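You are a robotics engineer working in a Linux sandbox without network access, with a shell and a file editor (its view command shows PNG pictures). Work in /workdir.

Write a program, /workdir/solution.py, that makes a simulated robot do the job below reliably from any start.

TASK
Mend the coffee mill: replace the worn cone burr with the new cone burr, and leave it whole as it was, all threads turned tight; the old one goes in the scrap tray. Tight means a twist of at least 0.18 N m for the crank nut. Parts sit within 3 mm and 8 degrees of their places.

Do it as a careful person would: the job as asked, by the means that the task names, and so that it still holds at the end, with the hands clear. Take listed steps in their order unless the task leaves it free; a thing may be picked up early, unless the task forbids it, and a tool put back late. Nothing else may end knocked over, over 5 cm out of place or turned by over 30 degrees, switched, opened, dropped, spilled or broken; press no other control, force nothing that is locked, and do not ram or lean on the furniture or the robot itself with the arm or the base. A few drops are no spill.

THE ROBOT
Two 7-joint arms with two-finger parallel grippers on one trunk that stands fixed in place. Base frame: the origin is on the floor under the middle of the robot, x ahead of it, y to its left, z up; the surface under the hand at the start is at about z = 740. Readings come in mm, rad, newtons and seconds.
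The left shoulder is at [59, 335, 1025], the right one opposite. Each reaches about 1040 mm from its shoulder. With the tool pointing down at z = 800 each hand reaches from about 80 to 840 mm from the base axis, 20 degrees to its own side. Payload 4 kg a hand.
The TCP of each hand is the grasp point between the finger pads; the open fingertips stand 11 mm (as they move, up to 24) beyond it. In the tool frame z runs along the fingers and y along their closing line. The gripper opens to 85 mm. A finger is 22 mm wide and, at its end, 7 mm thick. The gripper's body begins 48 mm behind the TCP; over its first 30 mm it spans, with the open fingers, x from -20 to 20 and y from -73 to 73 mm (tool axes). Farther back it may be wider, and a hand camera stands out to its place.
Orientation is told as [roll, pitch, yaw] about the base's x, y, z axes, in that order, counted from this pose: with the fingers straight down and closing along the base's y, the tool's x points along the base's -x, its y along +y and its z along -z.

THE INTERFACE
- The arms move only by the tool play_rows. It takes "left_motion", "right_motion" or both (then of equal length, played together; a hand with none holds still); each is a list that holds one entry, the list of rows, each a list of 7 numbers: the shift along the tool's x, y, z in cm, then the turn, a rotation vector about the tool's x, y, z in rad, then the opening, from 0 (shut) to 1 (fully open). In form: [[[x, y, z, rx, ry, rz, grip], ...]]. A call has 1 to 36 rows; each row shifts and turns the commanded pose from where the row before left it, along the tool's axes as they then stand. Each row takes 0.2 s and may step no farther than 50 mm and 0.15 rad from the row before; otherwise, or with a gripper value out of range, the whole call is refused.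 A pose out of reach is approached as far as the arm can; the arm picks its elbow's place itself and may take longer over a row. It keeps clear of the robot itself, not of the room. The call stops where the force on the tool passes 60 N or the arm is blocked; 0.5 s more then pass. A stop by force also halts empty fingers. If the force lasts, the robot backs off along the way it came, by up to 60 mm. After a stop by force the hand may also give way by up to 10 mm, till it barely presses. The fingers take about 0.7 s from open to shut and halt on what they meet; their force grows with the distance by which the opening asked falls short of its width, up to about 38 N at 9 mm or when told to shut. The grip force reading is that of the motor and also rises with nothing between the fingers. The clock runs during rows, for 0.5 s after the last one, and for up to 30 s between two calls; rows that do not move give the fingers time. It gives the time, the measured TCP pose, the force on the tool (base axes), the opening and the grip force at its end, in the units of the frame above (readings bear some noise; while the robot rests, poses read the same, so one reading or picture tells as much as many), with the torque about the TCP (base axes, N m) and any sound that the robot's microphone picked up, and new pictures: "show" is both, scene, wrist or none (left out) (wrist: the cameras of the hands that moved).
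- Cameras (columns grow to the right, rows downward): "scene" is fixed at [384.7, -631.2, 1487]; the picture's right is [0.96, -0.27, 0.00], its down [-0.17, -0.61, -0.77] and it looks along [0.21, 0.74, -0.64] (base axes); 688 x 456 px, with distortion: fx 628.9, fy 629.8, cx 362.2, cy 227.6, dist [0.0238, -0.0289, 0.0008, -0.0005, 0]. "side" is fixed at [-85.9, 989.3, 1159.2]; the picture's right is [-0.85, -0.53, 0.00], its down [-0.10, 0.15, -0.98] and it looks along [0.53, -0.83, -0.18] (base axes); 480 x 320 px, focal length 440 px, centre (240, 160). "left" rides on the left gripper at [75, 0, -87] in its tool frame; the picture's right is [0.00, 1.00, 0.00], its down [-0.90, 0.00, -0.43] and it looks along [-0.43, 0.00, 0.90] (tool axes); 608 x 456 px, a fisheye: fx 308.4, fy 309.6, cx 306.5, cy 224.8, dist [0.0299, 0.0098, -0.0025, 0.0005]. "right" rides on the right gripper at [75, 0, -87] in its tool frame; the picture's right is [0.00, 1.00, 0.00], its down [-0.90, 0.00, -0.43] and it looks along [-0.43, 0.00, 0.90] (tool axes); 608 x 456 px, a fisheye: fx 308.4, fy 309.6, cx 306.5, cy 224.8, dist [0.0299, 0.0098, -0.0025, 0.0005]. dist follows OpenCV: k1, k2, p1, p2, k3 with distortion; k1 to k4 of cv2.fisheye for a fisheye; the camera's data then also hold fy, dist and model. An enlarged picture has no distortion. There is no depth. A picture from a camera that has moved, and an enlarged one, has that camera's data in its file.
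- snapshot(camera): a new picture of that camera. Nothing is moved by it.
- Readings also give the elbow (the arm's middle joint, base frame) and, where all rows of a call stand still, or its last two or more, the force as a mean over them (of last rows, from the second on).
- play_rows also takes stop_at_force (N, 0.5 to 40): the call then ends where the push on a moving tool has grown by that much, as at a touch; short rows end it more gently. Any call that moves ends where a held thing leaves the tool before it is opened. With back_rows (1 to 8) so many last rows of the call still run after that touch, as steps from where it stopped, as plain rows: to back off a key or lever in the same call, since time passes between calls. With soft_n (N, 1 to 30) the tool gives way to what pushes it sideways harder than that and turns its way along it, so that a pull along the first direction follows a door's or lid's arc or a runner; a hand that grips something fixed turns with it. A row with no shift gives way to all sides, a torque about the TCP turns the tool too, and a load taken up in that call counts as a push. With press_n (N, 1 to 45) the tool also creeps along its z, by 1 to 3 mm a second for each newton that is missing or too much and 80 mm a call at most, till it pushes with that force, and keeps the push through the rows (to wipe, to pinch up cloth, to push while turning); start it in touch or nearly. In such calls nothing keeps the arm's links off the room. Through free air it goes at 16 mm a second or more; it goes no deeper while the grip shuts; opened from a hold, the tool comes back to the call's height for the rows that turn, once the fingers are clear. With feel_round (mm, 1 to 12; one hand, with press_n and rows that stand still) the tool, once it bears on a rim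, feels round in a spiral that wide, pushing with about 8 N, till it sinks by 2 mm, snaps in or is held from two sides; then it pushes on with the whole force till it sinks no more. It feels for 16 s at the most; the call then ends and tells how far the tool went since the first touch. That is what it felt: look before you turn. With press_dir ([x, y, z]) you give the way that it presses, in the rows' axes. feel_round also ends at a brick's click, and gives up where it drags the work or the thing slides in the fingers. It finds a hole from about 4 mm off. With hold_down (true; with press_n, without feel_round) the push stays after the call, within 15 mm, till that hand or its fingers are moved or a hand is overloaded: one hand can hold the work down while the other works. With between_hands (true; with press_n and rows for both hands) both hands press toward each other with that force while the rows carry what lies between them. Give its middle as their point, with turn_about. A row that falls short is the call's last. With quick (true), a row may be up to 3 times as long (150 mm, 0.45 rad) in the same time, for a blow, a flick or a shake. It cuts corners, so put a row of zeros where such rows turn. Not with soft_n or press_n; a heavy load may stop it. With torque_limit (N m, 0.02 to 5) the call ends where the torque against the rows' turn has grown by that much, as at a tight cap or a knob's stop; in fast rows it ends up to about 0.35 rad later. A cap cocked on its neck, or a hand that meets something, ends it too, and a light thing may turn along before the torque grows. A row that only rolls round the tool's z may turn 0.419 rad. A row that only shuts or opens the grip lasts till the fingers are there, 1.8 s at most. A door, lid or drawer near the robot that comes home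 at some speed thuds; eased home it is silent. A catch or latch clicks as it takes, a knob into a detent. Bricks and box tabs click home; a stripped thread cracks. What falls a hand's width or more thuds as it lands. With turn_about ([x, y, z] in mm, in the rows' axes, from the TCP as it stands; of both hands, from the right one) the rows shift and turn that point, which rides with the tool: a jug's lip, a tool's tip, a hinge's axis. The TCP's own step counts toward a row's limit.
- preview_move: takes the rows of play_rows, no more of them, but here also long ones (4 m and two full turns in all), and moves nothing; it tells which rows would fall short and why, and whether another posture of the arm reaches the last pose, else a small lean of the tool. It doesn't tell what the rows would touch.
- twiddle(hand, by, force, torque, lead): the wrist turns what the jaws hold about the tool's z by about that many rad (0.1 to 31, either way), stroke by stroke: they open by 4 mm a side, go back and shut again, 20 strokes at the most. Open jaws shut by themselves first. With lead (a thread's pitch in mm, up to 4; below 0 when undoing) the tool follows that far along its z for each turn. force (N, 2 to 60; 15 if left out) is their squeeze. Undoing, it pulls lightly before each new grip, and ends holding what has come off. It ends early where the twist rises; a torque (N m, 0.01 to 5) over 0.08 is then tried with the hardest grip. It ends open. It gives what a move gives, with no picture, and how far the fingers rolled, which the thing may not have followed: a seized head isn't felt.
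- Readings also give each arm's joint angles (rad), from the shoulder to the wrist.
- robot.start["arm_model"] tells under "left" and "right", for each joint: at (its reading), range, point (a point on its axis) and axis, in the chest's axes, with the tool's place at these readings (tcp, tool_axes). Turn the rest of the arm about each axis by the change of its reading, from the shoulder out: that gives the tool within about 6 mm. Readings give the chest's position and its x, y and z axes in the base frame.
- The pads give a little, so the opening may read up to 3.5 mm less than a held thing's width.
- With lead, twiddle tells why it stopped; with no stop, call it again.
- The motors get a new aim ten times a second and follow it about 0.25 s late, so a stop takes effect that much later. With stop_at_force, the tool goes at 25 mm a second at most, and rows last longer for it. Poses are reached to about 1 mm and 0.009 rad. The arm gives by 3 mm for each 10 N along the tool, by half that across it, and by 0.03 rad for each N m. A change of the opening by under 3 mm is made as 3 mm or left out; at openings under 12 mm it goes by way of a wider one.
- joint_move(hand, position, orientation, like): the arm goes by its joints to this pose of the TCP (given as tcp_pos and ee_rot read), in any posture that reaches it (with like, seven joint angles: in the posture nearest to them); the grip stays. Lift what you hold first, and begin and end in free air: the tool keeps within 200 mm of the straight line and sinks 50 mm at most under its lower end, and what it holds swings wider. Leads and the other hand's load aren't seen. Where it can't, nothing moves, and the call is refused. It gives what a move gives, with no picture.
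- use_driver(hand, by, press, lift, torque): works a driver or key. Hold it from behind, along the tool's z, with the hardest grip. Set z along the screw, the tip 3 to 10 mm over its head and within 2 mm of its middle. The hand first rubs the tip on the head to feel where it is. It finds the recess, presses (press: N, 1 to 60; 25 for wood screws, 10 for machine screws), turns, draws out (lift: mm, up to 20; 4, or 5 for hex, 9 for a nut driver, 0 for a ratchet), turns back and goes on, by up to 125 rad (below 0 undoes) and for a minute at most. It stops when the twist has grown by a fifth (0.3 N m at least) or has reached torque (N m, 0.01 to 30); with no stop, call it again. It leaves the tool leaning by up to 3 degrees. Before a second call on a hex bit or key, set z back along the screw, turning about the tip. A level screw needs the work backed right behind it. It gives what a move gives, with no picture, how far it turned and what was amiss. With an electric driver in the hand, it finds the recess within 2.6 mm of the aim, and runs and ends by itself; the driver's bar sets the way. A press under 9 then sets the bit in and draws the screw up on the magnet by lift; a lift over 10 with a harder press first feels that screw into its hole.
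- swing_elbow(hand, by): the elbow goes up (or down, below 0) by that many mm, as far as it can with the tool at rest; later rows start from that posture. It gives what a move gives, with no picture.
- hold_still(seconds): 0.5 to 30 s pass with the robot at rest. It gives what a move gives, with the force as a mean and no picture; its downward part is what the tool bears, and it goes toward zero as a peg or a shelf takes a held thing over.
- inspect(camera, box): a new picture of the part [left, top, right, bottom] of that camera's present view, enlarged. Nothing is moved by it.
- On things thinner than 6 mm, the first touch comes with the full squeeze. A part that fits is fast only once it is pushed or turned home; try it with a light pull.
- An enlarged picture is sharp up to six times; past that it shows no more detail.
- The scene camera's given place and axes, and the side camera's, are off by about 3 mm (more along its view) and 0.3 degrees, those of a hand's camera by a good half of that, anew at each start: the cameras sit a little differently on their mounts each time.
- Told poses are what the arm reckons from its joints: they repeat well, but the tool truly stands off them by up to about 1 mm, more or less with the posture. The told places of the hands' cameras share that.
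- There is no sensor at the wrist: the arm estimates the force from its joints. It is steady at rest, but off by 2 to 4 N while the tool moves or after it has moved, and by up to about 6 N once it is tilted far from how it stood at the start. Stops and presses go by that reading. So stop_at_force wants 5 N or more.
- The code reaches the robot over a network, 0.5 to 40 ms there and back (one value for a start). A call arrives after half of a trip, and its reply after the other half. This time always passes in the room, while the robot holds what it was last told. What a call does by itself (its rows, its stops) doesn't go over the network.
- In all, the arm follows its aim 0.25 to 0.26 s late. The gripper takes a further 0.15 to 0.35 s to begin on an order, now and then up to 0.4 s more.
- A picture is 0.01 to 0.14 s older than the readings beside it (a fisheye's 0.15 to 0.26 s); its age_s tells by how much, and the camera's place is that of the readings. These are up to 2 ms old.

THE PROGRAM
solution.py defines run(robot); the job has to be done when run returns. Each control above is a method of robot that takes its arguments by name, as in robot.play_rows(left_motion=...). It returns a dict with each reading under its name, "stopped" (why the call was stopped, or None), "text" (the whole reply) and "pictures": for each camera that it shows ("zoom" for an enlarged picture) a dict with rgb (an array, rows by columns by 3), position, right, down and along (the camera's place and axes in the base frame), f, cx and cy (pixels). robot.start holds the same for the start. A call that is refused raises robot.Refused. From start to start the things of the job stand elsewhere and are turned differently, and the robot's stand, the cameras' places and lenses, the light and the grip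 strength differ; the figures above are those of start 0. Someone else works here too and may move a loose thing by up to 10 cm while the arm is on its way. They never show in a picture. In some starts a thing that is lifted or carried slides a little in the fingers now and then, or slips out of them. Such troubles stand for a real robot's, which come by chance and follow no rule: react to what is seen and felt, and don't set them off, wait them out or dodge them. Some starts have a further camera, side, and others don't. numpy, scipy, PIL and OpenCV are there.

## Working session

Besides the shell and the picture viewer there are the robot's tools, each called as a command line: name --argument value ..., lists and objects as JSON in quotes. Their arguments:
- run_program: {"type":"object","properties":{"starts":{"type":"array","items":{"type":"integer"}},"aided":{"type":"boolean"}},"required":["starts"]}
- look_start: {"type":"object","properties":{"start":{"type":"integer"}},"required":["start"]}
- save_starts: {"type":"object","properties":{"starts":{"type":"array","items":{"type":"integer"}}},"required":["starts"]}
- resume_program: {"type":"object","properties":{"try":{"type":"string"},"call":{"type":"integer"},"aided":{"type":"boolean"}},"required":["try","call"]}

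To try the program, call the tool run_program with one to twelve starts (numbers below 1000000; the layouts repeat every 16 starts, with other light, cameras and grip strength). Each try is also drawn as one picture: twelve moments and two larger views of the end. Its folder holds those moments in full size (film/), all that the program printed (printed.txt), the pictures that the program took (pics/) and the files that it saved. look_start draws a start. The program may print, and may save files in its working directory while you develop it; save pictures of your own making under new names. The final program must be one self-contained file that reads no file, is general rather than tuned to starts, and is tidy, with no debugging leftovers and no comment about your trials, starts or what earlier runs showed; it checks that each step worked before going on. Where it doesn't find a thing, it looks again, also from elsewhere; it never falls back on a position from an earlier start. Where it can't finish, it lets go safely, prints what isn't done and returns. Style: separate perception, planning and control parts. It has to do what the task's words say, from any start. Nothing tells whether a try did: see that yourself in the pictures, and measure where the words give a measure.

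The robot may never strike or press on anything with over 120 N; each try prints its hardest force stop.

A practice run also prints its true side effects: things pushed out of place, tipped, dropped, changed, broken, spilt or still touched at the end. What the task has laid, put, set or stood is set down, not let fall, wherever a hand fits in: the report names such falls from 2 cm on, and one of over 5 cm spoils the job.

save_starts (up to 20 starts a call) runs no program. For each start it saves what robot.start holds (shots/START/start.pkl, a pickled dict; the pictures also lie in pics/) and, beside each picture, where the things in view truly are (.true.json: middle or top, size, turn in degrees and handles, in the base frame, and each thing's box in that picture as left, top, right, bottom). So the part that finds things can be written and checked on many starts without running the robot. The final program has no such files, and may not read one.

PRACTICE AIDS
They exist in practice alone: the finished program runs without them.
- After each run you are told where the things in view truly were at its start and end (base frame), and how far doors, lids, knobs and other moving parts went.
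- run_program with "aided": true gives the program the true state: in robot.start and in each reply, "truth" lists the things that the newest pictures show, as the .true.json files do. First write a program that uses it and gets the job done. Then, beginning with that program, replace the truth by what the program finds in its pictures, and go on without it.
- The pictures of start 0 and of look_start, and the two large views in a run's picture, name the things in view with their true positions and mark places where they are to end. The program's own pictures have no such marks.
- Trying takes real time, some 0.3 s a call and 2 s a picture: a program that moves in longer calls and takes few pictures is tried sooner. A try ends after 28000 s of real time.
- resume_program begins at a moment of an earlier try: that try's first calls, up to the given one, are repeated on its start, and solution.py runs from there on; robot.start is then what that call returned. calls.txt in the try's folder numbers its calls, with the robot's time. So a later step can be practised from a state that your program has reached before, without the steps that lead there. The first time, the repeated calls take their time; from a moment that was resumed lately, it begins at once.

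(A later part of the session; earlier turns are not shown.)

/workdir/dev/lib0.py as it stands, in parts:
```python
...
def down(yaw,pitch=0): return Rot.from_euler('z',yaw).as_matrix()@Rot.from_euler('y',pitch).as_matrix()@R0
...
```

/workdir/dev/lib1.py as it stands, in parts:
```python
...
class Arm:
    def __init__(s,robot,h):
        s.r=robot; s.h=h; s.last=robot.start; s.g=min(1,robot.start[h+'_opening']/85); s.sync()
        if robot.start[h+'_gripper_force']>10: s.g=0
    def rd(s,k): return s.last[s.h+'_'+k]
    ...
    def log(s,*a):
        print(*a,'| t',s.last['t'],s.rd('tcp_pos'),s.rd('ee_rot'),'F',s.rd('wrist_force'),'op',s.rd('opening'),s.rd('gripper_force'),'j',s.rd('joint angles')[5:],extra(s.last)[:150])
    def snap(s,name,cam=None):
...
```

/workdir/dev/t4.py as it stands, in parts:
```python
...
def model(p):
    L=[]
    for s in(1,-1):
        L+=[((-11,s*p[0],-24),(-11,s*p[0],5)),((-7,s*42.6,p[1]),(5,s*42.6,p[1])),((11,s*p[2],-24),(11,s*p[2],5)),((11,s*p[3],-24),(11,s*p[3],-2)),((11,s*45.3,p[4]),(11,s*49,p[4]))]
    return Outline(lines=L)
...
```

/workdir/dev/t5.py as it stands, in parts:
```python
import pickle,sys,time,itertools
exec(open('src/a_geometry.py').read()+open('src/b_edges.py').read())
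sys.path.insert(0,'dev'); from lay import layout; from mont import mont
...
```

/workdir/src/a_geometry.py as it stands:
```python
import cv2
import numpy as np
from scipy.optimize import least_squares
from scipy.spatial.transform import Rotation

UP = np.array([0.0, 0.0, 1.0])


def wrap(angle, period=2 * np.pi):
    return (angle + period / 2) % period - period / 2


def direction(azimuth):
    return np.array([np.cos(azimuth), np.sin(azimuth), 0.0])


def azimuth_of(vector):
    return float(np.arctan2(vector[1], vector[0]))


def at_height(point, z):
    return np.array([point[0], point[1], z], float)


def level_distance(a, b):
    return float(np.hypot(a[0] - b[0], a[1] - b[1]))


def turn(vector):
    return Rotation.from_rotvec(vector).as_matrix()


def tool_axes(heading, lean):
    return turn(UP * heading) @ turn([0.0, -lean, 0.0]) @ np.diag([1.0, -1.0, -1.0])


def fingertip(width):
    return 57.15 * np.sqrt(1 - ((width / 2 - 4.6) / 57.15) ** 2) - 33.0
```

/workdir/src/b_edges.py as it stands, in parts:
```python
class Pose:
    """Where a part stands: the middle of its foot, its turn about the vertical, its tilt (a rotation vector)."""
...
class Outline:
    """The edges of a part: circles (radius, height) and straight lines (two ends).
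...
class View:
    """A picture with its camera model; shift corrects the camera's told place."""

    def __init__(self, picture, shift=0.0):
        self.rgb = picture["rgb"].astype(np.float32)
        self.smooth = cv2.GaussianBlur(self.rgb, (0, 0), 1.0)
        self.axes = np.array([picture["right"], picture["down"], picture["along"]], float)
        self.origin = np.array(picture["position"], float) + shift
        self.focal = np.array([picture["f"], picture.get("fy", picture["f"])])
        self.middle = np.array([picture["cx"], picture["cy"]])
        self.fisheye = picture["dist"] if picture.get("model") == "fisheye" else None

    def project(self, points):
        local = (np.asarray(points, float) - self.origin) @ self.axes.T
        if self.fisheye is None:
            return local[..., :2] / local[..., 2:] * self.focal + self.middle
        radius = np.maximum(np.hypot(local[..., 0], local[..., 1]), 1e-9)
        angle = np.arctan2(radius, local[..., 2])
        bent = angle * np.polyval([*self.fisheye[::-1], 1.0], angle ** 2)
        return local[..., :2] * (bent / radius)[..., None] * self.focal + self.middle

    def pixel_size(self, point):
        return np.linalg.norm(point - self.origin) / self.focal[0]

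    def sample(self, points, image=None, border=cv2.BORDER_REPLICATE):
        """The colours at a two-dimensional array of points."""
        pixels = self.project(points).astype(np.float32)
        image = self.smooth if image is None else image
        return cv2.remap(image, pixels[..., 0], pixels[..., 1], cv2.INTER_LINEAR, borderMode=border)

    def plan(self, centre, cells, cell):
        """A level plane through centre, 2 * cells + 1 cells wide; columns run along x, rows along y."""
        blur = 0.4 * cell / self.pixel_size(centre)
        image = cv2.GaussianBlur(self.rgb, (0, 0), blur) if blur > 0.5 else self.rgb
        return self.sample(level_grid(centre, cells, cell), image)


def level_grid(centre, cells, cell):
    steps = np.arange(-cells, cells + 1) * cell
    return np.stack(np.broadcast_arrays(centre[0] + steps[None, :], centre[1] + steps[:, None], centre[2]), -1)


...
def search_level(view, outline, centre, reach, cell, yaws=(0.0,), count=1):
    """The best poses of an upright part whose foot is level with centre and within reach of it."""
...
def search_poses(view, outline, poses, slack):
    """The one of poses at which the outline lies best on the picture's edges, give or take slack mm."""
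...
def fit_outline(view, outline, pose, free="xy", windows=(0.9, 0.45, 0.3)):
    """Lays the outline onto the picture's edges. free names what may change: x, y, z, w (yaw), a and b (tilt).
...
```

```bash
cd /workdir; python3 - <<'E'
s=open('src/a_geometry.py').read()
s=s.replace('import cv2\n','import copy\nimport itertools\nfrom dataclasses import dataclass, replace\n\nimport cv2\n')
open('src/a_geometry.py','w').write(s)
s=open('src/b_edges.py').read()
s=s.replace('''    """A picture with its camera model; shift corrects the camera's told place."""

    def __init__(self, picture, shift=0.0):''','''    """A picture with its camera model."""

    def __init__(self, picture):''').replace('np.array(picture["position"], float) + shift','np.array(picture["position"], float)')
s=s.replace('''    def project(self, points):''','''    def in_frame(self, origin, axes):
        view = copy.copy(self)
        view.origin, view.axes = axes.T @ (self.origin - origin), self.axes @ axes
        return view

    def project(self, points):''')
open('src/b_edges.py','w').write(s)
E
cat > src/c_parts.py <<'E'

def rectangle(half_x, half_y, height, corner=8.0):
    a, b = half_x - corner, half_y - corner
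    return [((half_x, -b, height), (half_x, b, height)), ((a, half_y, height), (-a, half_y, height)),
            ((-half_x, b, height), (-half_x, -b, height)), ((-a, -half_y, height), (a, -half_y, height))]


def strip(first, last, half_width, height):
    return [((first, -half_width, height), (last, -half_width, height)),
            ((last, half_width, height), (first, half_width, height))]


BENCH = 740.0
SHAFT_TOP = 164.0
LEAN = 0.66


@dataclass(frozen=True)
class Part:
    name: str
    outline: Outline
    seat: float
    width: float
    grip: float
    radius: float
    height: float
    lean: float = LEAN
    bar: Outline = None
    period: float = 0.0
    middle: float = 0.0


CONE_TOP = Outline([(4.33, 40), (7.0, 40)])
NUT = Part("crank nut", Outline([(12.7, 14.5)]), seat=154, width=26, grip=3.5, radius=13, height=19, lean=0.0)
CRANK = Part("crank", Outline([(5.38, 10), (10.24, 10), (11, 9.3)]), seat=144, width=22, grip=2, radius=55,
             height=38, bar=Outline(lines=strip(16, 62, 7.0, 8), silhouette=True), period=2 * np.pi, middle=41)
HOPPER = Part("hopper", Outline([(5.88, 58), (9.24, 58), (10, 57.3), (45, 40)]), seat=86, width=20, grip=42.5,
              radius=45, height=58, period=np.pi,
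              bar=Outline(lines=strip(14, 41, 5.0, 38) + strip(-41, -14, 5.0, 38), silhouette=True))
RING = Part("ring burr", Outline([(20.02, 28), (26.9, 28), (27.9, 27.2)]), seat=66, width=56, grip=16,
            radius=28, height=28)
WORN = Part("worn cone burr", CONE_TOP, seat=66, width=16, grip=28, radius=17, height=40)
NEW = replace(WORN, name="new cone burr")

SHAFT = Outline([(3.02, SHAFT_TOP), (3.98, SHAFT_TOP - 1)])
PLATE = Outline(lines=rectangle(62.1, 62.1, 75), silhouette=True)
MILL_WITH_HOPPER = Outline([(45, 126)], rectangle(62.1, 62.1, 75), silhouette=True)
MILL_BARE = Outline([(30, 75)], rectangle(62.1, 62.1, 75), silhouette=True)
TRAY = Outline(lines=rectangle(50, 42.5, 20))
TRAY_FLOOR = 4.0
OPEN_PADS = Outline(lines=[((x0, side * y0, z0), (x1, side * y1, z1)) for side in (1, -1)
                           for x0, y0, z0, x1, y1, z1 in [(-11, 43.05, -24, -11, 43.05, 5),
                                                          (-7, 42.6, 10.65, 5, 42.6, 10.65),
                                                          (11, 44.6, -24, 11, 44.6, 5),
                                                          (11, 49.8, -24, 11, 49.8, -2),
                                                          (11, 45.3, -26, 11, 49.0, -26)]])


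class Setback(Exception):
    """A step did not work."""

E
cat > src/d_perception.py <<'E'

class Eye:
    """The camera on a hand."""

    def __init__(self, hand):
        self.hand, self.lens = hand, None

    def calibrate(self):
        """Finds where the camera sits on the hand from how the fully open pads appear."""
        picture = self.hand.robot.snapshot(camera=self.hand.side)["pictures"][self.hand.side]
        self.lens = View(picture).in_frame(self.hand.tcp, self.hand.axes)
        shifts = [Pose(shift) for shift in itertools.product(np.arange(-7.0, 7.1), repeat=3)]
        pads = search_poses(self.lens, OPEN_PADS, shifts, 0.6)
        pads = fit_outline(self.lens, OPEN_PADS, pads, "xyz", (0.5, 0.4, 0.3))
        note("calibrate", pads.foot, pads.quality)
        if pads.quality > 0.7:
            self.lens.origin = self.lens.origin - pads.foot
        return pads.quality > 0.7

    def placed(self, picture):
        view = View(picture)
        view.origin = self.hand.tcp + self.hand.axes @ self.lens.origin
        return view

    def overview(self):
        return self.placed(self.hand.robot.snapshot(camera=self.hand.side)["pictures"][self.hand.side])

    def close_up(self, point, radius):
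        local = self.hand.axes.T @ (point - self.hand.tcp)
        size = np.array(self.lens.rgb.shape[1::-1])
        half = np.clip(radius / self.lens.pixel_size(local), 50, size.min() / 2 - 1)
        middle = np.clip(self.lens.project(local), half, size - half)
        box = [int(value) for value in (*(middle - half), *(middle + half))]
        return self.placed(self.hand.robot.inspect(camera=self.hand.side, box=box)["pictures"]["zoom"])


def is_rusty(view, pose):
    points, _ = Outline([(5.7, 40)]).placed(pose)
    red, green, _ = np.median(view.sample(points[None])[0], axis=0)
    return red > 1.45 * green


def measure_turn(view, part, pose, expected=None):
    """The pose with the yaw at which the part's arm or bar lies."""
    yaws = np.arange(0, part.period, 0.015) if expected is None else expected + np.arange(-0.5, 0.5, 0.015)
    found = search_poses(view, part.bar, [Pose(pose.foot, yaw, pose.tilt) for yaw in yaws], 0.6)
    fitted = fit_outline(view, part.bar, found, "w", (0.9, 0.6))
    note("turn", part.name, np.degrees(fitted.yaw), found.quality, fitted.quality)
    return Pose(pose.foot, fitted.yaw, pose.tilt, found.quality)


def measure_part(view, part, expected, reach, free="xy"):
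    """The pose of an upright part within reach of the expected one, or None."""
    cell = max(0.5 if part is NUT else 0.25, view.pixel_size(expected.foot))
    found = search_level(view, part.outline, expected.foot, reach, cell)[0]
    windows = (1.0, 0.8) if part is NUT else (0.45, 0.3)
    pose = fit_outline(view, part.outline, Pose(found.foot, expected.yaw), free, windows)
    note("measure", part.name, pose.foot, found.quality, pose.quality)
    if found.quality < 0.4 or pose.quality < (0.2 if part is NUT else 0.5):
        return None
    if part.outline is CONE_TOP and is_rusty(view, pose) != (part is WORN):
        return None
    return pose


def measure_shaft(view, expected, reach=10.0):
    """The foot of the mill from the tip of its shaft, or None."""
    found = search_level(view, SHAFT, expected, reach, 0.2)[0]
    pose = fit_outline(view, SHAFT, found, "xy", (0.4, 0.25))
    note("shaft", pose.foot, found.quality, pose.quality)
    return pose.foot if pose.quality > 0.55 else None


def measure_mill(view, outline, expected, reach):
    """The pose of the mill seen from straight above, or None."""
    found = search_level(view, outline, expected, reach, 1.0, np.radians(np.arange(0, 90, 1.5)))[0]
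    pose = fit_outline(view, outline, found, "xyzw", (1.5, 1.0, 0.5))
    note("mill", pose.foot, np.degrees(pose.yaw), found.quality, pose.quality)
    return pose if found.quality > 0.5 and pose.quality > 0.35 else None


def find_tray(view, centre, reach):
    """The pose of the red tray within reach of centre, or None."""
    for pose in search_level(view, TRAY, centre, reach, 2.0, np.radians(np.arange(0, 180, 4)), count=3):
        red, green, _ = np.median(view.plan(pose.foot + UP * TRAY_FLOOR, 8, 4.0), axis=(0, 1))
        note("tray", pose.foot, pose.quality, red / green)
        if pose.quality > 0.7 and red > 1.5 * green:
            return pose
    return None


def bare_bench(view, centre, cells, cell):
    """Which cells of the plan view show the bare working surface, taken to have the commonest colour."""
    image = cv2.GaussianBlur(view.sample(level_grid(centre, cells, cell), border=cv2.BORDER_CONSTANT), (0, 0), 0.7)
    brightness = image.sum(-1) + 1.0
    hue = image / brightness[..., None]
    inner = (slice(cells // 2, -cells // 2),) * 2
    alike = np.linalg.norm(hue - np.median(hue[inner], axis=(0, 1)), axis=-1) < 0.035
    ratio = brightness / np.median(brightness[alike]) if alike.any() else brightness
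    return alike & (ratio > 0.45) & (ratio < 1.6)

E
cat > src/e_planning.py <<'E'

@dataclass
class Hold:
    """How a part sits in the hand."""
    part: Part
    offset: np.ndarray
    lean: float
    twist: float = 0.0

    @classmethod
    def planned(cls, part):
        corner = np.array([-11.0 if part.lean else 0.0, 0.0, fingertip(part.width)])
        return cls(part, corner - tool_axes(0.0, part.lean).T @ UP * part.grip, part.lean)

    def tcp_for(self, foot, heading):
        return foot - tool_axes(heading, self.lean) @ self.offset


WRIST = 309.5
ARM_SPAN = (310.0, 732.0)


def wrist_distance(shoulder, tcp, heading, lean):
    return np.linalg.norm(tcp - WRIST * tool_axes(heading, lean)[:, 2] - shoulder, axis=-1)


def upright_ceiling(shoulder, point):
    """The highest place over point for the TCP with the tool straight down."""
    return shoulder[2] - WRIST + np.sqrt(max(ARM_SPAN[1] ** 2 - level_distance(shoulder, point) ** 2, 0.0))


def hand_shape(width):
    """Points on the outside of a hand that is open around this width, in the tool frame."""
    fingers = width / 2 + 8
    slices = [(20, 11, fingers + 8), (0, 12, fingers + 18), (-20, 16, fingers + 35), (-45, 20, 73), (-75, 38, 73),
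              (-120, 50, 50)]
    return np.array([(x, y, z) for z, depth, half in slices for x in (-depth, depth)
                     for y in np.linspace(-half, half, 9)])


class BenchMap:
    """How high things stand on the bench; whatever is neither bare bench nor known counts as tall."""

    CELL, CELLS, TALL = 4.0, 110, 130.0

    def __init__(self, view, level, known):
        self.centre = np.array([450.0, 0.0, level])
        self.grid = level_grid(self.centre, self.CELLS, self.CELL)
        self.tops = np.where(bare_bench(view, self.centre, self.CELLS, self.CELL), 0.0, self.TALL)
        for middle, radius, height in known:
            self.tops[np.linalg.norm((self.grid - middle)[..., :2], axis=-1) < radius] = height
        self.room = cv2.distanceTransform(np.uint8(self.tops == 0), cv2.DIST_L2, 5) * self.CELL

    def look_up(self, layer, points):
        cells = np.round((points - self.centre)[..., :2] / self.CELL).astype(int) + self.CELLS
        cells = np.clip(cells, 0, 2 * self.CELLS)
        return layer[cells[..., 1], cells[..., 0]]

    def awkwardness(self, shoulder, part, feet, heading):
        """The cost of taking the part at each of feet with this heading: near things, reach, wrist twist."""
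        tcps = Hold.planned(part).tcp_for(feet, heading)
        shape = tcps[:, None] + hand_shape(part.width) @ tool_axes(heading, part.lean).T
        overlap = np.maximum(self.look_up(self.tops, shape) + 5 - (shape[..., 2] - self.centre[2]), 0)
        overlap[np.linalg.norm((shape - feet[:, None])[..., :2], axis=-1) < part.width / 2 + 20] = 0
        cost = overlap.sum(-1) * 0.2
        for lift in (0, 170):
            span = wrist_distance(shoulder, tcps + UP * lift, heading, part.lean)
            cost += 100 * (np.maximum(ARM_SPAN[0] - span, 0) + np.maximum(span - ARM_SPAN[1] + 15, 0))
        outward = np.arctan2(feet[:, 1] - shoulder[1], feet[:, 0] - shoulder[0])
        return cost + 120 * wrap(heading - outward) ** 2

    def best_heading(self, shoulder, part, foot, headings=None):
        if headings is None:
            headings = azimuth_of(foot - shoulder) + np.arange(-1.2, 1.21, 0.1)
        return float(min(headings, key=lambda heading: self.awkwardness(shoulder, part, foot[None], heading)[0]))

    def parking(self, shoulder, part, start, twist):
        """A free place near start to set the part down, and the heading for it."""
        feet = self.grid[::3, ::3].reshape(-1, 3)
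        best = (np.inf, None, None)
        for heading in np.arange(-1.6, 1.61, 0.2):
            room = self.look_up(self.room, feet + direction(heading + twist) * part.middle) - part.radius
            free = room > 12
            if free.any():
                cost = (self.awkwardness(shoulder, part, feet[free], heading) + 8 * np.maximum(45 - room[free], 0)
                        + 0.5 * np.linalg.norm((feet[free] - start)[:, :2], axis=-1))
                best = min(best, (cost.min(), feet[free][cost.argmin()], float(heading)), key=lambda item: item[0])
        if best[1] is None:
            raise Setback(f"there is no free place for the {part.name}")
        note("parking", part.name, best[1], best[2], best[0])
        return best[1:]

E
cat > src/f_control.py <<'E'

class Hand:
    """One arm, moved by the TCP's place, the heading of its camera side and its lean from the vertical."""

    POSTURES = {"left": [-0.2, 0.2, -0.65, 1.45, 0.1, 1.55, 2.7], "right": [-0.2, 0.3, -0.8, 1.4, 0.2, 1.55, 2.5]}

    def __init__(self, robot, side):
        self.robot, self.side, self.reply = robot, side, robot.start
        self.shoulder = np.add(robot.start["chest position"], robot.start["arm_model"][side]["point"][1])
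        self.opening = 85.0
        self.adopt_upright()

    def read(self, key):
        return self.reply[f"{self.side}_{key}"]

    @property
    def tcp(self):
        return np.array(self.read("tcp_pos"), float)

    @property
    def axes(self):
        return Rotation.from_euler("xyz", self.read("ee_rot")).as_matrix() @ np.diag([-1.0, 1.0, -1.0])

    def outward(self, point):
        return azimuth_of(point - self.shoulder)

    def adopt(self):
        """Takes the measured pose as the commanded one, after the robot has changed that by itself."""
        self.aim, self.aim_axes = self.tcp, self.axes
        self.heading += wrap(azimuth_of(self.aim_axes[:, 1]) + np.pi / 2 - self.heading)
        self.lean = float(np.arctan2(self.aim_axes[2, 0], -self.aim_axes[2, 2]))

    def adopt_upright(self):
        """As adopt, reading from the last joint how far round the upright hand is wound."""
        self.heading = self.outward(self.tcp) + self.read("joint angles")[6] * (-1 if self.side == "left" else 1)
        self.adopt()

    def unfold(self):
        """Brings an arm whose shoulder is turned backward into the usual posture."""
        if abs(self.read("joint angles")[0]) > 1.5:
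            place = [430.0, float(np.sign(self.shoulder[1]) * 190), 1110.0]
            self.reply = self.robot.joint_move(hand=self.side, position=place, orientation=[0.0, 0.0, 0.0],
                                               like=self.POSTURES[self.side])
            self.adopt_upright()

    def play(self, rows, **options):
        for first in range(0, len(rows), 36):
            self.reply = self.robot.play_rows(**{f"{self.side}_motion": [rows[first:first + 36]]}, **options)
            if self.reply["stopped"]:
                break

    def still_rows(self, count):
        return [[0.0] * 6 + [self.opening / 85]] * count

    def travel(self, tcp, heading, lean, shares, rest, **options):
        """Plays the straight way to a pose; tells whether the pose was reached."""
        heading = self.heading if heading is None else heading
        lean = self.lean if lean is None else lean
        place, axes, rows = self.aim, self.aim_axes, []
        for share in shares:
            next_place = self.aim + (tcp - self.aim) * share
            next_axes = tool_axes(self.heading + (heading - self.heading) * share,
                                  self.lean + (lean - self.lean) * share)
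            rotation = Rotation.from_matrix(axes.T @ next_axes).as_rotvec()
            rows.append([*map(float, axes.T @ (next_place - place) / 10), *map(float, rotation), self.opening / 85])
            place, axes = next_place, next_axes
        self.play(rows + self.still_rows(rest), **options)
        self.heading, self.lean = heading, lean
        error = self.tcp - tcp
        if self.reply["stopped"] or np.linalg.norm(error) > 3:
            note("short", tcp, error, self.reply["stopped"], self.read("joint angles"), self.read("wrist_force"))
            self.adopt()
            return False
        self.aim = tcp + 0.6 * error
        self.aim_axes = turn(0.6 * Rotation.from_matrix(self.axes @ axes.T).as_rotvec()) @ axes
        return True

    def move(self, tcp, heading=None, lean=None, opening=None):
        """A free move that starts and ends gently and leaves the hand at rest."""
        self.opening = self.opening if opening is None else min(opening, 85.0)
        for _ in range(2):
            turning = np.hypot(0 if heading is None else heading - self.heading, 0 if lean is None else lean - self.lean)
            count = int(np.ceil(max(2, np.linalg.norm(tcp - self.aim) / 26, turning / 0.08)))
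            if self.travel(tcp, heading, lean, (1 - np.cos(np.pi * np.arange(1, count + 1) / count)) / 2, 2):
                return
            if self.reply["stopped"]:
                raise Setback(f"a move was stopped: {self.reply['stopped']}")
        raise Setback("a pose was out of reach")

    def feel(self, tcp, force=7.0, step=5.0):
        """A slow straight move that ends at a touch; tells whether it went all the way."""
        count = int(np.ceil(max(1, np.linalg.norm(tcp - self.aim) / step)))
        return self.travel(tcp, None, None, np.arange(1, count + 1) / count, 2, stop_at_force=force)

    def settle(self, tcp, heading=None, lean=None):
        """Goes to tcp until the hand is over it within a third of a millimetre."""
        for _ in range(5):
            self.move(tcp, heading, lean)
            if level_distance(self.tcp, tcp) < 0.35:
                return
            self.move(tcp + UP * 2)
        self.move(tcp)

    def grip(self, opening):
        self.opening = min(opening, 85.0)
        self.play(self.still_rows(1))

    def twiddle(self, **options):
        self.reply = self.robot.twiddle(hand=self.side, **options)
        self.adopt_upright()
        self.opening = 0.0 if self.read("gripper_force") > 10 else min(self.read("opening"), 85.0)
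        note("twiddle", self.tcp, self.read("opening"), self.read("gripper_force"), extra(self.reply))
        return self.reply["stopped"] or ""

E
cat > src/g_job.py <<'E'

class Job:
    CRANK_SAG = 0.157
    CRANK_DRAG = np.radians(4.0)

    def __init__(self, robot):
        self.hands = {side: Hand(robot, side) for side in ("left", "right")}
        self.hand = self.eye = self.mill = self.tray = self.hold = None
        self.level = BENCH
        self.fitted = [WORN, RING, HOPPER, CRANK, NUT]
        self.loose = {}
        self.turns = {}

    # Looking around

    def use_hand(self, side):
        for hand in self.hands.values():
            if hand.side != side:
                if hand is self.hand:
                    hand.move(at_height(hand.aim, 1100.0), lean=0.0)
                hand.move(np.array([330.0, 500.0 * np.sign(hand.shoulder[1]), 1120.0]))
        self.hand = self.hands[side]
        self.hand.unfold()
        self.eye = Eye(self.hand)
        for sideways in (0.0, -120.0, 120.0):
            self.go_high(sideways, LEAN)
            if self.eye.calibrate():
                break

    def rise(self):
        """Takes the empty hand straight up, clear of everything on the bench."""
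        hand = self.hand
        if hand.aim[2] < self.level + 225:
            place = at_height(hand.aim, self.level + 235)
            while wrist_distance(hand.shoulder, place, hand.heading, hand.lean) > ARM_SPAN[1] - 5:
                place -= direction(hand.outward(place)) * 5
            hand.move(place)

    def go_high(self, sideways, lean):
        self.rise()
        self.hand.move(np.array([480.0, sideways, self.level + 320]), 0.0, lean, 85.0)

    def vantages(self, lean):
        """Pictures of the bench from one place after another."""
        for sideways, leaning in ((0.0, lean), (0.0, LEAN - lean), (-130.0, 0.33), (130.0, 0.33)):
            self.go_high(sideways, leaning)
            yield self.eye.overview()

    def known_things(self):
        things = [(self.mill.foot, 100, 80), (self.mill.foot, 50, 185), (self.tray.foot, 72, 20)]
        return things + [(pose.foot + direction(pose.yaw) * part.middle, part.radius + 15, part.height)
                         for part, pose in self.loose.items()]

    def map_bench(self):
        return BenchMap(next(self.vantages(0.0)), self.level, self.known_things())

    def hover(self, point, height, heading, lean=LEAN, opening=85.0):
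        """Brings the fingertips of the empty hand to this height over point."""
        tcp = Hold.planned(replace(WORN, grip=0.0, lean=lean)).tcp_for(at_height(point, self.level + height), heading)
        if level_distance(self.hand.aim, tcp) > 30 or abs(heading - self.hand.heading) > 0.3:
            self.rise()
            self.hand.move(at_height(tcp, max(tcp[2], self.level + 235)), heading, lean, opening)
        self.hand.move(tcp, heading, lean, opening)

    def see_mill(self, foot):
        """Measures the mill from straight above; tells whether it is there."""
        self.hover(foot, 205, self.hand.outward(foot))
        view = self.eye.close_up(at_height(foot, self.level + 100), 105)
        pose = measure_mill(view, MILL_WITH_HOPPER if HOPPER in self.fitted else MILL_BARE, foot, 35)
        if pose is None:
            return None
        if self.mill is None:
            self.level = pose.foot[2]
        else:
            pose.yaw = self.mill.yaw + wrap(pose.yaw - self.mill.yaw, np.pi / 2)
        self.mill = Pose(at_height(pose.foot, self.level), pose.yaw)
        return view

    def spot_mill(self):
        """Likely places of the mill, the likeliest first."""
        outline = MILL_WITH_HOPPER if HOPPER in self.fitted else MILL_BARE
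        for view in self.vantages(LEAN):
            for pose in search_level(view, outline, np.array([600.0, 0.0, self.level]), 240, 2.0,
                                     np.radians(np.arange(0, 90, 3)), count=3):
                near = min(level_distance(hand.shoulder, pose.foot) for hand in self.hands.values())
                if pose.quality > 0.4 and near < 760:
                    yield pose.foot

    def find_mill(self):
        """Measures the mill where it was or else wherever it is now; gives the picture from above."""
        places = itertools.chain([self.mill.foot] if self.mill else [], self.spot_mill())
        for foot in places:
            if self.mill is None:
                nearer = min(self.hands.values(), key=lambda hand: level_distance(hand.shoulder, foot))
                if nearer is not self.hand:
                    self.use_hand(nearer.side)
            view = self.see_mill(foot)
            if view is not None and level_distance(foot, self.mill.foot) > 8:
                view = self.see_mill(self.mill.foot)
            if view is not None:
                return view
        raise Setback("the mill was not found")

    def find_tray(self):
        for view in self.vantages(0.0):
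            pose = find_tray(view, np.array([500.0, 0.0, self.level]), 280)
            if pose:
                self.tray = pose
                return
        raise Setback("the scrap tray was not found")

    def find_loose(self, part):
        """Looks over the whole bench for a part that stands on it."""
        for view in self.vantages(0.0):
            for guess in search_level(view, part.outline, np.array([500.0, 0.0, self.level]), 290, 1.0, count=5):
                close = self.eye.close_up(guess.foot + UP * part.height, part.radius + 20)
                pose = measure_part(close, part, guess, 8)
                if pose:
                    self.loose[part] = measure_turn(close, part, pose) if part.bar else pose
                    return
        raise Setback(f"the {part.name} was not found")

    def seat_of(self, part):
        return Pose(self.mill.foot + UP * part.seat, self.mill.yaw + self.turns.get(part, 0.0))

    def see_shaft(self):
        foot = measure_shaft(self.eye.close_up(self.mill.foot + UP * SHAFT_TOP, 22), self.mill.foot)
        if foot is None:
            raise Setback("the shaft is not where it was")
        self.mill.foot = foot

    # Holding

    def held_pose(self):
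        hand, hold = self.hand, self.hold
        return Pose(hand.tcp + hand.axes @ hold.offset, hand.heading + hold.twist)

    def close_on(self, part, pose, heading):
        """Lowers the open hand round the part and shuts it."""
        hand, hold = self.hand, Hold.planned(part)
        target = hold.tcp_for(pose.foot, heading)
        hand.settle(at_height(target, min(hand.aim[2], target[2] + 25)), heading, part.lean)
        if not hand.feel(target, 8.0):
            raise Setback(f"something is in the way of the {part.name}")
        hand.grip(0.0)
        note("grip", part.name, hand.read("opening"), hand.read("gripper_force"), hand.tcp - target)
        if abs(hand.read("opening") - part.width + 0.6) > 2.0:
            hand.grip(part.width + 16)
            raise Setback(f"the {part.name} is not between the fingers")
        hold.offset = hand.axes.T @ (pose.foot - hand.tcp) * (1, 0, 1)
        hold.twist = wrap(pose.yaw - heading)
        self.hold = hold

    def carry(self, foot, heading=None):
        heading = self.hand.heading if heading is None else heading
        self.hand.move(self.hold.tcp_for(foot, heading), heading, self.hold.lean)

    def check_hold(self):
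        """Measures how the part sits in the hand now."""
        hand, hold = self.hand, self.hold
        part, expected = hold.part, self.held_pose()
        view = self.eye.close_up(expected.foot + UP * part.height, part.radius + 10)
        pose = measure_part(view, part, expected, 6, "xy" if part is NUT else "xyz")
        if pose is None:
            raise Setback(f"the {part.name} has shifted in the fingers")
        note("hold", part.name, turn(-UP * hand.heading) @ (pose.foot - expected.foot))
        hold.offset = hand.axes.T @ (pose.foot - hand.tcp)
        if part.bar:
            hold.twist = wrap(measure_turn(view, part, pose, expected.yaw).yaw - hand.heading)

    def lower_to(self, foot, force=7.0):
        """Lowers the held part until it bears on something; tells how far over foot it ended."""
        self.hand.feel(self.hold.tcp_for(foot - UP * 7, self.hand.heading), force, 3.5)
        gap = self.held_pose().foot[2] - foot[2]
        note("lowered", self.hold.part.name, gap, self.hand.read("wrist_force"))
        return gap

    def release(self):
        part, self.hold = self.hold.part, None
        self.hand.grip(part.width + 16)

    def set_down(self, foot, heading):
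        """Stands the held part on the bench or in the tray."""
        part = self.hold.part
        self.carry(at_height(foot, self.held_pose().foot[2]), heading)
        self.carry(foot + UP * 22)
        if abs(self.lower_to(foot)) > 4:
            raise Setback(f"the {part.name} did not come to stand")
        self.loose[part] = Pose(at_height(self.held_pose().foot, foot[2]), self.held_pose().yaw)
        self.release()
        self.hand.move(self.hand.aim + UP * 45)
        pose = measure_part(self.eye.close_up(foot + UP * part.height, part.radius + 15), part, self.loose[part], 8)
        if pose:
            self.loose[part] = pose

    def headings_for(self, part, pose):
        """The headings with which the part can be gripped, or None for any."""
        if part is not CRANK:
            return None
        outward = self.hand.outward(pose.foot)
        along = outward + wrap(pose.yaw - outward, np.pi)
        return [along + np.clip(outward - along, -0.25, 0.25)]

    def pick_from_bench(self, part):
        bench = self.map_bench()
        for _ in range(4):
            pose = self.loose[part]
            heading = bench.best_heading(self.hand.shoulder, part, pose.foot, self.headings_for(part, pose))
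            self.hover(pose.foot, 75, heading, part.lean, part.width + 30)
            view = self.eye.close_up(pose.foot + UP * part.height, part.radius + 20)
            seen = measure_part(view, part, pose, 12)
            if seen:
                break
            self.find_loose(part)
            bench = self.map_bench()
        else:
            raise Setback(f"the {part.name} was not found")
        self.loose[part] = pose = measure_turn(view, part, seen) if part.bar else seen
        self.hand.grip(part.width + 16)
        self.close_on(part, pose, heading)
        del self.loose[part]

    def pick_from_mill(self, part):
        hand, view = self.hand, self.find_mill()
        pose = self.seat_of(part)
        if part.bar:
            pose = measure_turn(view, part, pose)
        heading = (self.headings_for(part, pose) or [hand.outward(pose.foot)])[0]
        self.hover(pose.foot, 190, heading, part.lean, part.width + 16)
        self.see_shaft()
        pose.foot = self.seat_of(part).foot
        self.close_on(part, pose, heading)
        if part is CRANK:
            self.hold.lean += self.CRANK_SAG * np.cos(self.hold.twist)
            self.carry(self.held_pose().foot + UP * 0.5)
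        clear = at_height(self.held_pose().foot, self.level + SHAFT_TOP + 10)
        if not hand.feel(self.hold.tcp_for(clear, heading), 12.0):
            raise Setback(f"the {part.name} did not come off")
        self.fitted.remove(part)
        self.check_hold()

    # The steps

    def survey(self):
        self.use_hand("left")
        view = self.find_mill()
        for part in (CRANK, HOPPER):
            self.turns[part] = measure_turn(view, part, self.seat_of(part)).yaw - self.mill.yaw
        self.find_tray()
        self.find_loose(NEW)

    def over_shaft(self, height):
        """The upright tool's TCP over the shaft, as near to height as the arm reaches."""
        foot = self.mill.foot
        return at_height(foot, min(self.level + height, upright_ceiling(self.hand.shoulder, foot)))

    def unscrew_nut(self):
        hand = self.hand
        self.find_mill()
        heading = hand.outward(self.mill.foot)
        hand.move(self.over_shaft(240) - direction(heading) * 30 + UP * 30, heading, 0.0, NUT.width + 16)
        hand.move(self.over_shaft(210))
        rim = Outline([(45, 126)], silhouette=True)
        view = self.eye.close_up(self.mill.foot + UP * 126, 60)
        pose = fit_outline(view, rim, search_level(view, rim, self.mill.foot, 8, 0.4)[0], "xy", (1.2, 0.8, 0.4))
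        note("rim", pose.foot, pose.quality)
        self.mill.foot = pose.foot
        self.close_on(NUT, self.seat_of(NUT), heading)
        for _ in range(8):
            if "come off" in hand.twiddle(by=-31, force=30, lead=-1.25):
                break
        else:
            raise Setback("the nut did not come off")
        hand.opening = 0.0
        self.fitted.remove(NUT)
        self.hold.offset = hand.axes.T @ (at_height(hand.tcp, hand.tcp[2] - self.hold.offset[2] - 1.5) - hand.tcp)
        hand.move(at_height(hand.aim, max(self.over_shaft(205)[2], hand.aim[2])))
        self.rise()
        self.check_hold()

    def take_off(self, part):
        bench = self.map_bench()
        self.unscrew_nut() if part is NUT else self.pick_from_mill(part)
        self.set_down(*bench.parking(self.hand.shoulder, part, self.mill.foot, self.hold.twist))

    def scrap(self, part):
        self.find_tray()
        bench = self.map_bench()
        self.pick_from_mill(part)
        foot = self.tray.foot + UP * TRAY_FLOOR
        self.set_down(foot, bench.best_heading(self.hand.shoulder, part, foot))

    def bring_over_shaft(self, extra_turn=0.0):
        """Carries the held part beside the shaft's tip, measures both, and centres it just over the tip."""
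        hand, hold = self.hand, self.hold
        part, outward = hold.part, hand.outward(self.mill.foot)
        heading = outward
        if part.period:
            heading += wrap(self.seat_of(part).yaw + extra_turn - hold.twist - outward, part.period)
        side = direction(heading + np.copysign(np.pi / 2, outward - heading))
        back = direction(heading) * 25 + side * 20 if part is CRANK else direction(heading) * (part.radius + 14)
        high = self.level + SHAFT_TOP + 12
        self.carry(at_height(self.held_pose().foot, high + 12 * (part is CRANK or part is NUT)))
        self.carry(at_height(self.mill.foot - back, high + 12 * (part is CRANK or part is NUT)), heading)
        self.carry(at_height(self.mill.foot - back, high - 4))
        self.see_shaft()
        self.check_hold()
        if part.period:
            heading += wrap(self.seat_of(part).yaw + extra_turn - hold.twist - heading, part.period)
        self.carry(at_height(self.mill.foot - back, high - 8), heading)
        hand.settle(hold.tcp_for(self.mill.foot + UP * (SHAFT_TOP + 4), heading))

    def put_on(self, part):
        self.pick_from_bench(part)
        self.bring_over_shaft(self.CRANK_DRAG if part is CRANK else 0.0)
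        if abs(self.lower_to(self.seat_of(part).foot)) > 3:
            raise Setback(f"the {part.name} did not go down to its seat")
        self.release()
        self.fitted.append(part)
        self.hand.feel(at_height(self.hand.aim, self.level + 205))
        view = self.eye.close_up(self.seat_of(part).foot + UP * part.height, part.radius + 10)
        measure_part(view, part, self.seat_of(part), 5, "xyz")

    def screw_on_nut(self):
        hand = self.hand
        self.pick_from_bench(NUT)
        self.bring_over_shaft()
        self.lower_to(self.mill.foot + UP * (SHAFT_TOP - 3), 6.0)
        self.hold = None
        self.fitted.append(NUT)
        for _ in range(6):
            if "torque" in hand.twiddle(by=31, force=15, lead=1.25, torque=0.3):
                break
        hand.twiddle(by=2, force=15, lead=1.25, torque=0.3)
        hand.grip(NUT.width + 16)
        hand.move(at_height(hand.aim, self.over_shaft(205)[2]))
        view = self.find_mill()
        for part in (CRANK, HOPPER):
            note("final", part.name, np.degrees(wrap(measure_turn(view, part, self.seat_of(part)).yaw - self.seat_of(part).yaw, part.period)))

    def mend(self):
        self.survey()
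        for part in (NUT, CRANK, HOPPER, RING):
            self.take_off(part)
        self.scrap(WORN)
        for part in (NEW, RING, HOPPER, CRANK):
            self.put_on(part)
        self.screw_on_nut()
        self.go_high(0.0, 0.0)


def run(robot):
    job = Job(robot)
    try:
        job.mend()
    except Setback as setback:
        print("Not done:", setback)
E
cat > dev/spy.py <<'E'

import pickle as _pk, sys as _sys
_LOG=open('log.txt','w'); _ST={'n':0,'t':0,'T':{},'last':{}}
_NAMES={'crank':'mill crank','hopper':'mill hopper','new cone burr':'cone burr'}
def extra(r):
    return ' / '.join(l for l in r['text'].split('\n') if not l.startswith(('left_','right_','chest','t:')) and 'joints allow' not in l)[:330]
def _f(a):
    if isinstance(a,(np.ndarray,list)): return '['+' '.join(f'{x:.2f}' for x in a)+']'
    return f'{a:.2f}' if isinstance(a,(float,np.floating)) else str(a)
def _tr(n):
    t=_ST['T'].get(_NAMES.get(n,n))
    return '' if not t or 'centre' not in t else f" <T {t['centre'][0]:.0f} {t['centre'][1]:.0f} z{t['foot_top_z'][0]:.0f} y{t['yaw']:.0f} t{t.get('tilt')}>"
def note(*a):
    n='coffee mill' if a[0] in('shaft','mill','rim') else (a[1] if len(a)>1 and isinstance(a[1],str) else None)
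    print(_ST['n'],f"{_ST['t']:.0f}s",*map(_f,a),_tr(n) if n else '',file=_LOG,flush=True)
class _Spy:
    def __init__(s,r): s._r=r; s.start=r.start; s.Refused=r.Refused; _ST['T']={t['name']:t for t in r.start.get('truth') or []}
    def __getattr__(s,name):
        f=getattr(s._r,name)
        def g(**k):
            _ST['n']+=1; r=f(**k); _ST['t']=r.get('t',_ST['t'])
            if r.get('pictures'):
                _ST['T']={t['name']:t for t in r.get('truth') or []}
                for c,p in r['pictures'].items(): _pk.dump(dict({k:v for k,v in p.items() if k!='rgb'},truth=r.get('truth'),read=_ST['last']),open(f"cam{_ST['n']:03d}.pkl",'wb'))
            elif 'left_tcp_pos' in r:
                _ST['last']={k:v for k,v in r.items() if k not in('pictures','text','truth')}
                e=extra(r)
                if name=='play_rows' and e and any(w in e.lower() for w in('sound','heard','thud','left the','slip','slid')): note('text',e)
            return r
        return g
_run=run
def run(robot):
    try: _run(_Spy(robot))
    finally: note('end')
E
cat > dev/build.sh <<'E'
cd /workdir; cat src/[a-g]_*.py dev/spy.py > solution.py; python3 -m py_compile solution.py
E
sh dev/build.sh
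```

```text
(no output)
```

run_program --starts '[0,1]' --aided true

```text
start 0: the program ran to its end; ended at 597 s after 44 calls; force stops 0; side effects: none; picture: runs/015_start0/film.png
truly, at the start (base frame, mm): coffee mill middle [678.0, 29.0, 822.0], turned -72.0 degrees; cone burr middle [634.0, -106.0, 760.0], turned 164.0 degrees; ring burr middle [678.0, 29.0, 820.0], turned -72.0 degrees; mill hopper middle [678.0, 29.0, 855.0], turned -72.0 degrees; mill crank middle [691.0, -11.0, 903.0], turned -72.0 degrees; crank nut middle [678.0, 29.0, 903.0], turned -72.0 degrees; worn cone burr middle [678.0, 29.0, 826.0], turned -72.0 degrees; scrap tray top [516.0, 54.0, 744.0], turned -90.0 degrees; valve needle middle [611.0, 231.0, 798.0], turned -90.0 degrees; tower shelf middle [421.0, 324.0, 760.0], turned -90.0 degrees; upper post middle [611.0, 278.0, 811.0], turned -90.0 degrees; piston seal middle [531.0, -221.0, 744.0], turned -90.0 degrees; dome nut middle [341.0, 284.0, 749.0], turned -90.0 degrees; tower shelf middle [511.0, 324.0, 760.0], turned -90.0 degrees; upper post middle [611.0, 324.0, 811.0], turned -90.0 degrees; shelf rest middle [466.0, 324.0, 747.0], turned -90.0 degrees
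truly, at the end (base frame, mm): coffee mill middle [678.0, 29.0, 822.0], turned -72.0 degrees; cone burr middle [634.0, -106.0, 760.0], turned 164.0 degrees; ring burr middle [678.0, 29.0, 820.0], turned -72.0 degrees; mill hopper middle [678.0, 29.0, 855.0], turned -72.0 degrees; mill crank middle [691.0, -13.0, 898.0], turned -72.0 degrees; crank nut middle [678.0, 29.0, 911.0], turned 92.0 degrees; worn cone burr middle [678.0, 28.0, 826.0], turned -72.0 degrees; scrap tray top [516.0, 54.0, 744.0], turned -90.0 degrees; valve needle middle [611.0, 231.0, 798.0], turned -90.0 degrees; scrap tray middle [516.0, 54.0, 750.0], turned -90.0 degrees; mill leaflet middle [892.0, -66.0, 873.0], turned -90.0 degrees; upper post middle [611.0, 278.0, 811.0], turned -90.0 degrees; piston middle [716.0, -221.0, 804.0], turned -90.0 degrees; spacer ring middle [621.0, -221.0, 744.0], turned -90.0 degrees; upper post middle [611.0, 324.0, 811.0], turned -90.0 degrees; peg board middle [611.0, 324.0, 757.0], turned -90.0 degrees
Not done: the nut did not come off

start 1: the program ran to its end; ended at 327 s after 63 calls; force stops 0; side effects: cm crank is still touched; picture: runs/015_start1/film.png
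truly, at the start (base frame, mm): coffee mill middle [678.0, -29.0, 822.0], turned -145.0 degrees; cone burr middle [514.0, -56.0, 760.0], turned 49.0 degrees; ring burr middle [678.0, -29.0, 820.0], turned -145.0 degrees; mill hopper middle [678.0, -29.0, 855.0], turned -145.0 degrees; mill crank middle [644.0, -54.0, 903.0], turned -145.0 degrees; crank nut middle [678.0, -29.0, 903.0], turned -145.0 degrees; worn cone burr middle [678.0, -29.0, 826.0], turned -145.0 degrees; scrap tray top [516.0, 54.0, 744.0], turned -90.0 degrees; valve needle middle [611.0, 231.0, 798.0], turned -90.0 degrees; upper post middle [611.0, 278.0, 811.0], turned -90.0 degrees; tower shelf middle [421.0, 324.0, 760.0], turned -90.0 degrees; dome nut middle [341.0, 284.0, 749.0], turned -90.0 degrees; upper post middle [611.0, 324.0, 811.0], turned -90.0 degrees; tower shelf middle [511.0, 324.0, 760.0], turned -90.0 degrees; shelf rest middle [466.0, 324.0, 747.0], turned -90.0 degrees; scrap tray middle [516.0, 54.0, 750.0], turned -90.0 degrees
truly, at the end (base frame, mm): coffee mill middle [678.0, -29.0, 822.0], turned -145.0 degrees; cone burr middle [514.0, -56.0, 760.0], turned 49.0 degrees; ring burr middle [678.0, -29.0, 820.0], turned -145.0 degrees; mill hopper middle [678.0, -29.0, 855.0], turned -145.0 degrees; mill crank middle [645.0, -53.0, 935.0], turned -145.0 degrees; crank nut middle [551.0, -139.0, 749.0], turned -142.0 degrees; worn cone burr middle [678.0, -29.0, 826.0], turned -145.0 degrees; scrap tray top [516.0, 54.0, 744.0], turned -90.0 degrees; mill leaflet middle [896.0, -75.0, 873.0], turned -91.0 degrees; piston middle [716.0, -221.0, 804.0], turned -90.0 degrees; scrap tray middle [516.0, 54.0, 750.0], turned -90.0 degrees; spacer ring middle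 [621.0, -221.0, 744.0], turned -90.0 degrees; valve needle middle [611.0, 231.0, 798.0], turned -90.0 degrees; piston seal middle [531.0, -221.0, 744.0], turned -90.0 degrees; cylinder liner middle [716.0, -311.0, 772.0], turned -90.0 degrees; piston collar middle [621.0, -306.0, 748.0], turned -90.0 degrees
Not done: the crank has shifted in the fingers
```

```bash
cd /workdir; cut -c1-330 runs/015_start0/log.txt; cut -c1-330 runs/015_start1/log.txt
```

```text
4 15s calibrate [-2.20 -0.94 -1.57] 0.88 
9 21s mill [678.05 28.99 739.42] 18.26 0.90 0.74  <T 678 29 z740 y-72 t0>
9 21s turn crank 288.22 0.87 0.76  <T 691 -11 z884 y-72 t0>
9 21s turn hopper 108.37 0.46 0.33  <T 678 29 z826 y-72 t0>
11 24s tray [516.00 56.00 739.42] 0.96 2.87 
14 26s measure new cone burr [623.25 288.79 739.42] 0.78 0.38  <T 634 -106 z740 y164 t0>
15 26s measure new cone burr [633.16 -105.04 739.42] 0.99 1.00  <T 634 -106 z740 y164 t0>
20 32s mill [678.37 29.15 739.34] 18.25 0.90 0.71  <T 678 29 z740 y-72 t0>
23 37s rim [678.07 28.77 739.42] 0.40  <T 678 29 z740 y-72 t0>
36 55s grip crank nut 25.30 38.00 [-0.37 -0.07 0.15]  <T 678 29 z894 y-72 t0>
37 117s twiddle [678.00 28.10 923.30] 38.40 0.00 fingers rolled: -12.217 / strokes: 5 
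38 188s twiddle [677.80 28.50 925.10] 38.40 0.10 fingers rolled: -12.566 / strokes: 5 
39 260s twiddle [678.10 28.70 927.10] 38.40 0.10 fingers rolled: -12.566 / strokes: 5 
40 314s twiddle [677.60 27.80 927.80] 38.10 0.00 fingers rolled: -4.154 / strokes: 6 / stopped: it turns too hard, or the strokes slip, at about 0.55 N m 
41 380s twiddle [677.30 29.50 930.00] 38.70 0.10 fingers rolled: -10.647 / strokes: 5 
42 456s twiddle [678.10 28.80 931.40] 39.70 0.00 fingers rolled: -6.37 / strokes: 7 
43 527s twiddle [678.00 28.30 933.20] 38.40 0.00 fingers rolled: -12.584 / strokes: 6 
44 597s twiddle [677.70 28.90 936.50] 38.10 0.00 fingers rolled: -6.388 / strokes: 6 
44 597s end 
4 14s calibrate [-0.36 -0.42 -4.77] 0.97 
12 38s calibrate [-0.96 -0.38 -0.35] 0.97 
15 43s mill [679.11 -30.69 739.89] 35.38 0.89 0.52  <T 678 -29 z740 y-145 t0>
15 43s turn crank 215.05 0.92 0.56  <T 644 -54 z884 y-145 t0>
15 43s turn hopper 35.57 0.39 0.26  <T 678 -29 z826 y-145 t0>
17 47s tray [518.00 54.00 739.89] 0.96 2.81 
20 48s measure new cone burr [619.01 -288.80 739.89] 0.52 0.48  <T 514 -56 z740 y49 t0>
21 48s measure new cone burr [514.72 -57.05 739.89] 1.00 0.98  <T 514 -56 z740 y49 t0>
26 54s mill [679.21 -31.02 739.91] 35.30 0.88 0.52  <T 678 -29 z740 y-145 t0>
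29 59s rim [678.68 -30.33 739.89] 0.53  <T 678 -29 z740 y-145 t0>
32 64s grip crank nut 25.60 35.00 [0.02 0.43 0.08]  <T 678 -29 z894 y-145 t0>
33 143s twiddle [678.20 -29.80 923.90] 38.70 0.20 fingers rolled: -15.359 / strokes: 6 
34 213s twiddle [678.40 -29.80 927.20] 38.40 0.10 fingers rolled: -12.566 / strokes: 5 
35 282s twiddle [678.90 -29.90 935.30] 25.20 35.20 fingers rolled: -12.566 / strokes: 5 / stopped: it has come off its thread and is still held 
38 285s measure crank nut [665.60 -37.00 946.39] 0.68 0.28  <T 665 -37 z947 y20 t1>
38 285s hold crank nut [-0.47 0.07 0.00]  <T 665 -37 z947 y20 t1>
38 285s parking crank nut [550.00 -140.00 739.89] 0.40 84.59  <T 665 -37 z947 y20 t1>
42 299s short [550.36 -139.77 761.50] [0.94 0.57 6.40] stopped in row 10 (right hand): the force on the tool changed by as much as was asked; the commanded pose now lies on the row's line, as far along as the tool got [0.47 0.83 0.17 1.57 -0.19 0.75 0.19] [0.50 -0.80 0.20] 
42 299s lowered crank nut -0.60 [0.50 -0.80 0.20]  <T 665 -37 z947 y20 t1>
45 301s measure crank nut [551.73 -139.34 739.89] 0.88 0.43  <T 551 -139 z740 y-142 t0>
51 311s mill [679.24 -30.61 739.84] 35.26 0.88 0.51  <T 678 -29 z740 y-145 t0>
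51 311s turn crank 215.01 0.90 0.35  <T 643 -55 z871 y-145 t9>
53 313s shaft [678.79 -30.26 739.89] 0.97 1.00  <T 678 -29 z740 y-145 t0>
60 323s grip crank 21.60 35.00 [-0.70 -0.04 -0.13]  <T 643 -55 z871 y-145 t9>
63 327s measure crank [679.18 -29.89 914.98] 0.52 0.46  <T 645 -53 z916 y-145 t0>
63 327s end 
```

```bash
cd /workdir; sed -n 24,40p runs/015_start0/calls.txt | cut -c1-100 | tr '\n' ';'; cat > dev/x1.py <<'E'

def run(robot):
    h=Hand(robot,'left'); h.opening=0
    for k in range(9):
        h.reply=robot.twiddle(hand='left',by=-6.2,force=30,lead=-1.25)
        T={t['name']:t for t in robot.snapshot(camera='left')['truth']}
        print(h.read('tcp_pos'),h.read('ee_rot'),h.read('wrist_force'),h.read('opening'),*[(T[n]['foot_top_z'][0],T[n]['yaw'],T[n]['tilt']) for n in('crank nut','coffee mill')],extra(h.reply))
        if 'come off' in (h.reply['stopped'] or ''): break
E
cat src/[a-g]_*.py dev/spy.py dev/x1.py > solution.py
```

```text
24 38.0 s play_rows;25 39.4 s play_rows;26 40.7 s play_rows;27 42.0 s play_rows;28 43.3 s play_rows;29 44.7 s play_rows;30 46.0 s play_rows;31 47.3 s play_rows;32 48.6 s play_rows;33 50.0 s play_rows;34 51.3 s play_rows;35 53.4 s play_rows;36 55.0 s play_rows;37 116.8 s twiddle;38 187.9 s twiddle;39 259.6 s twiddle;40 313.9 s twiddle;
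```

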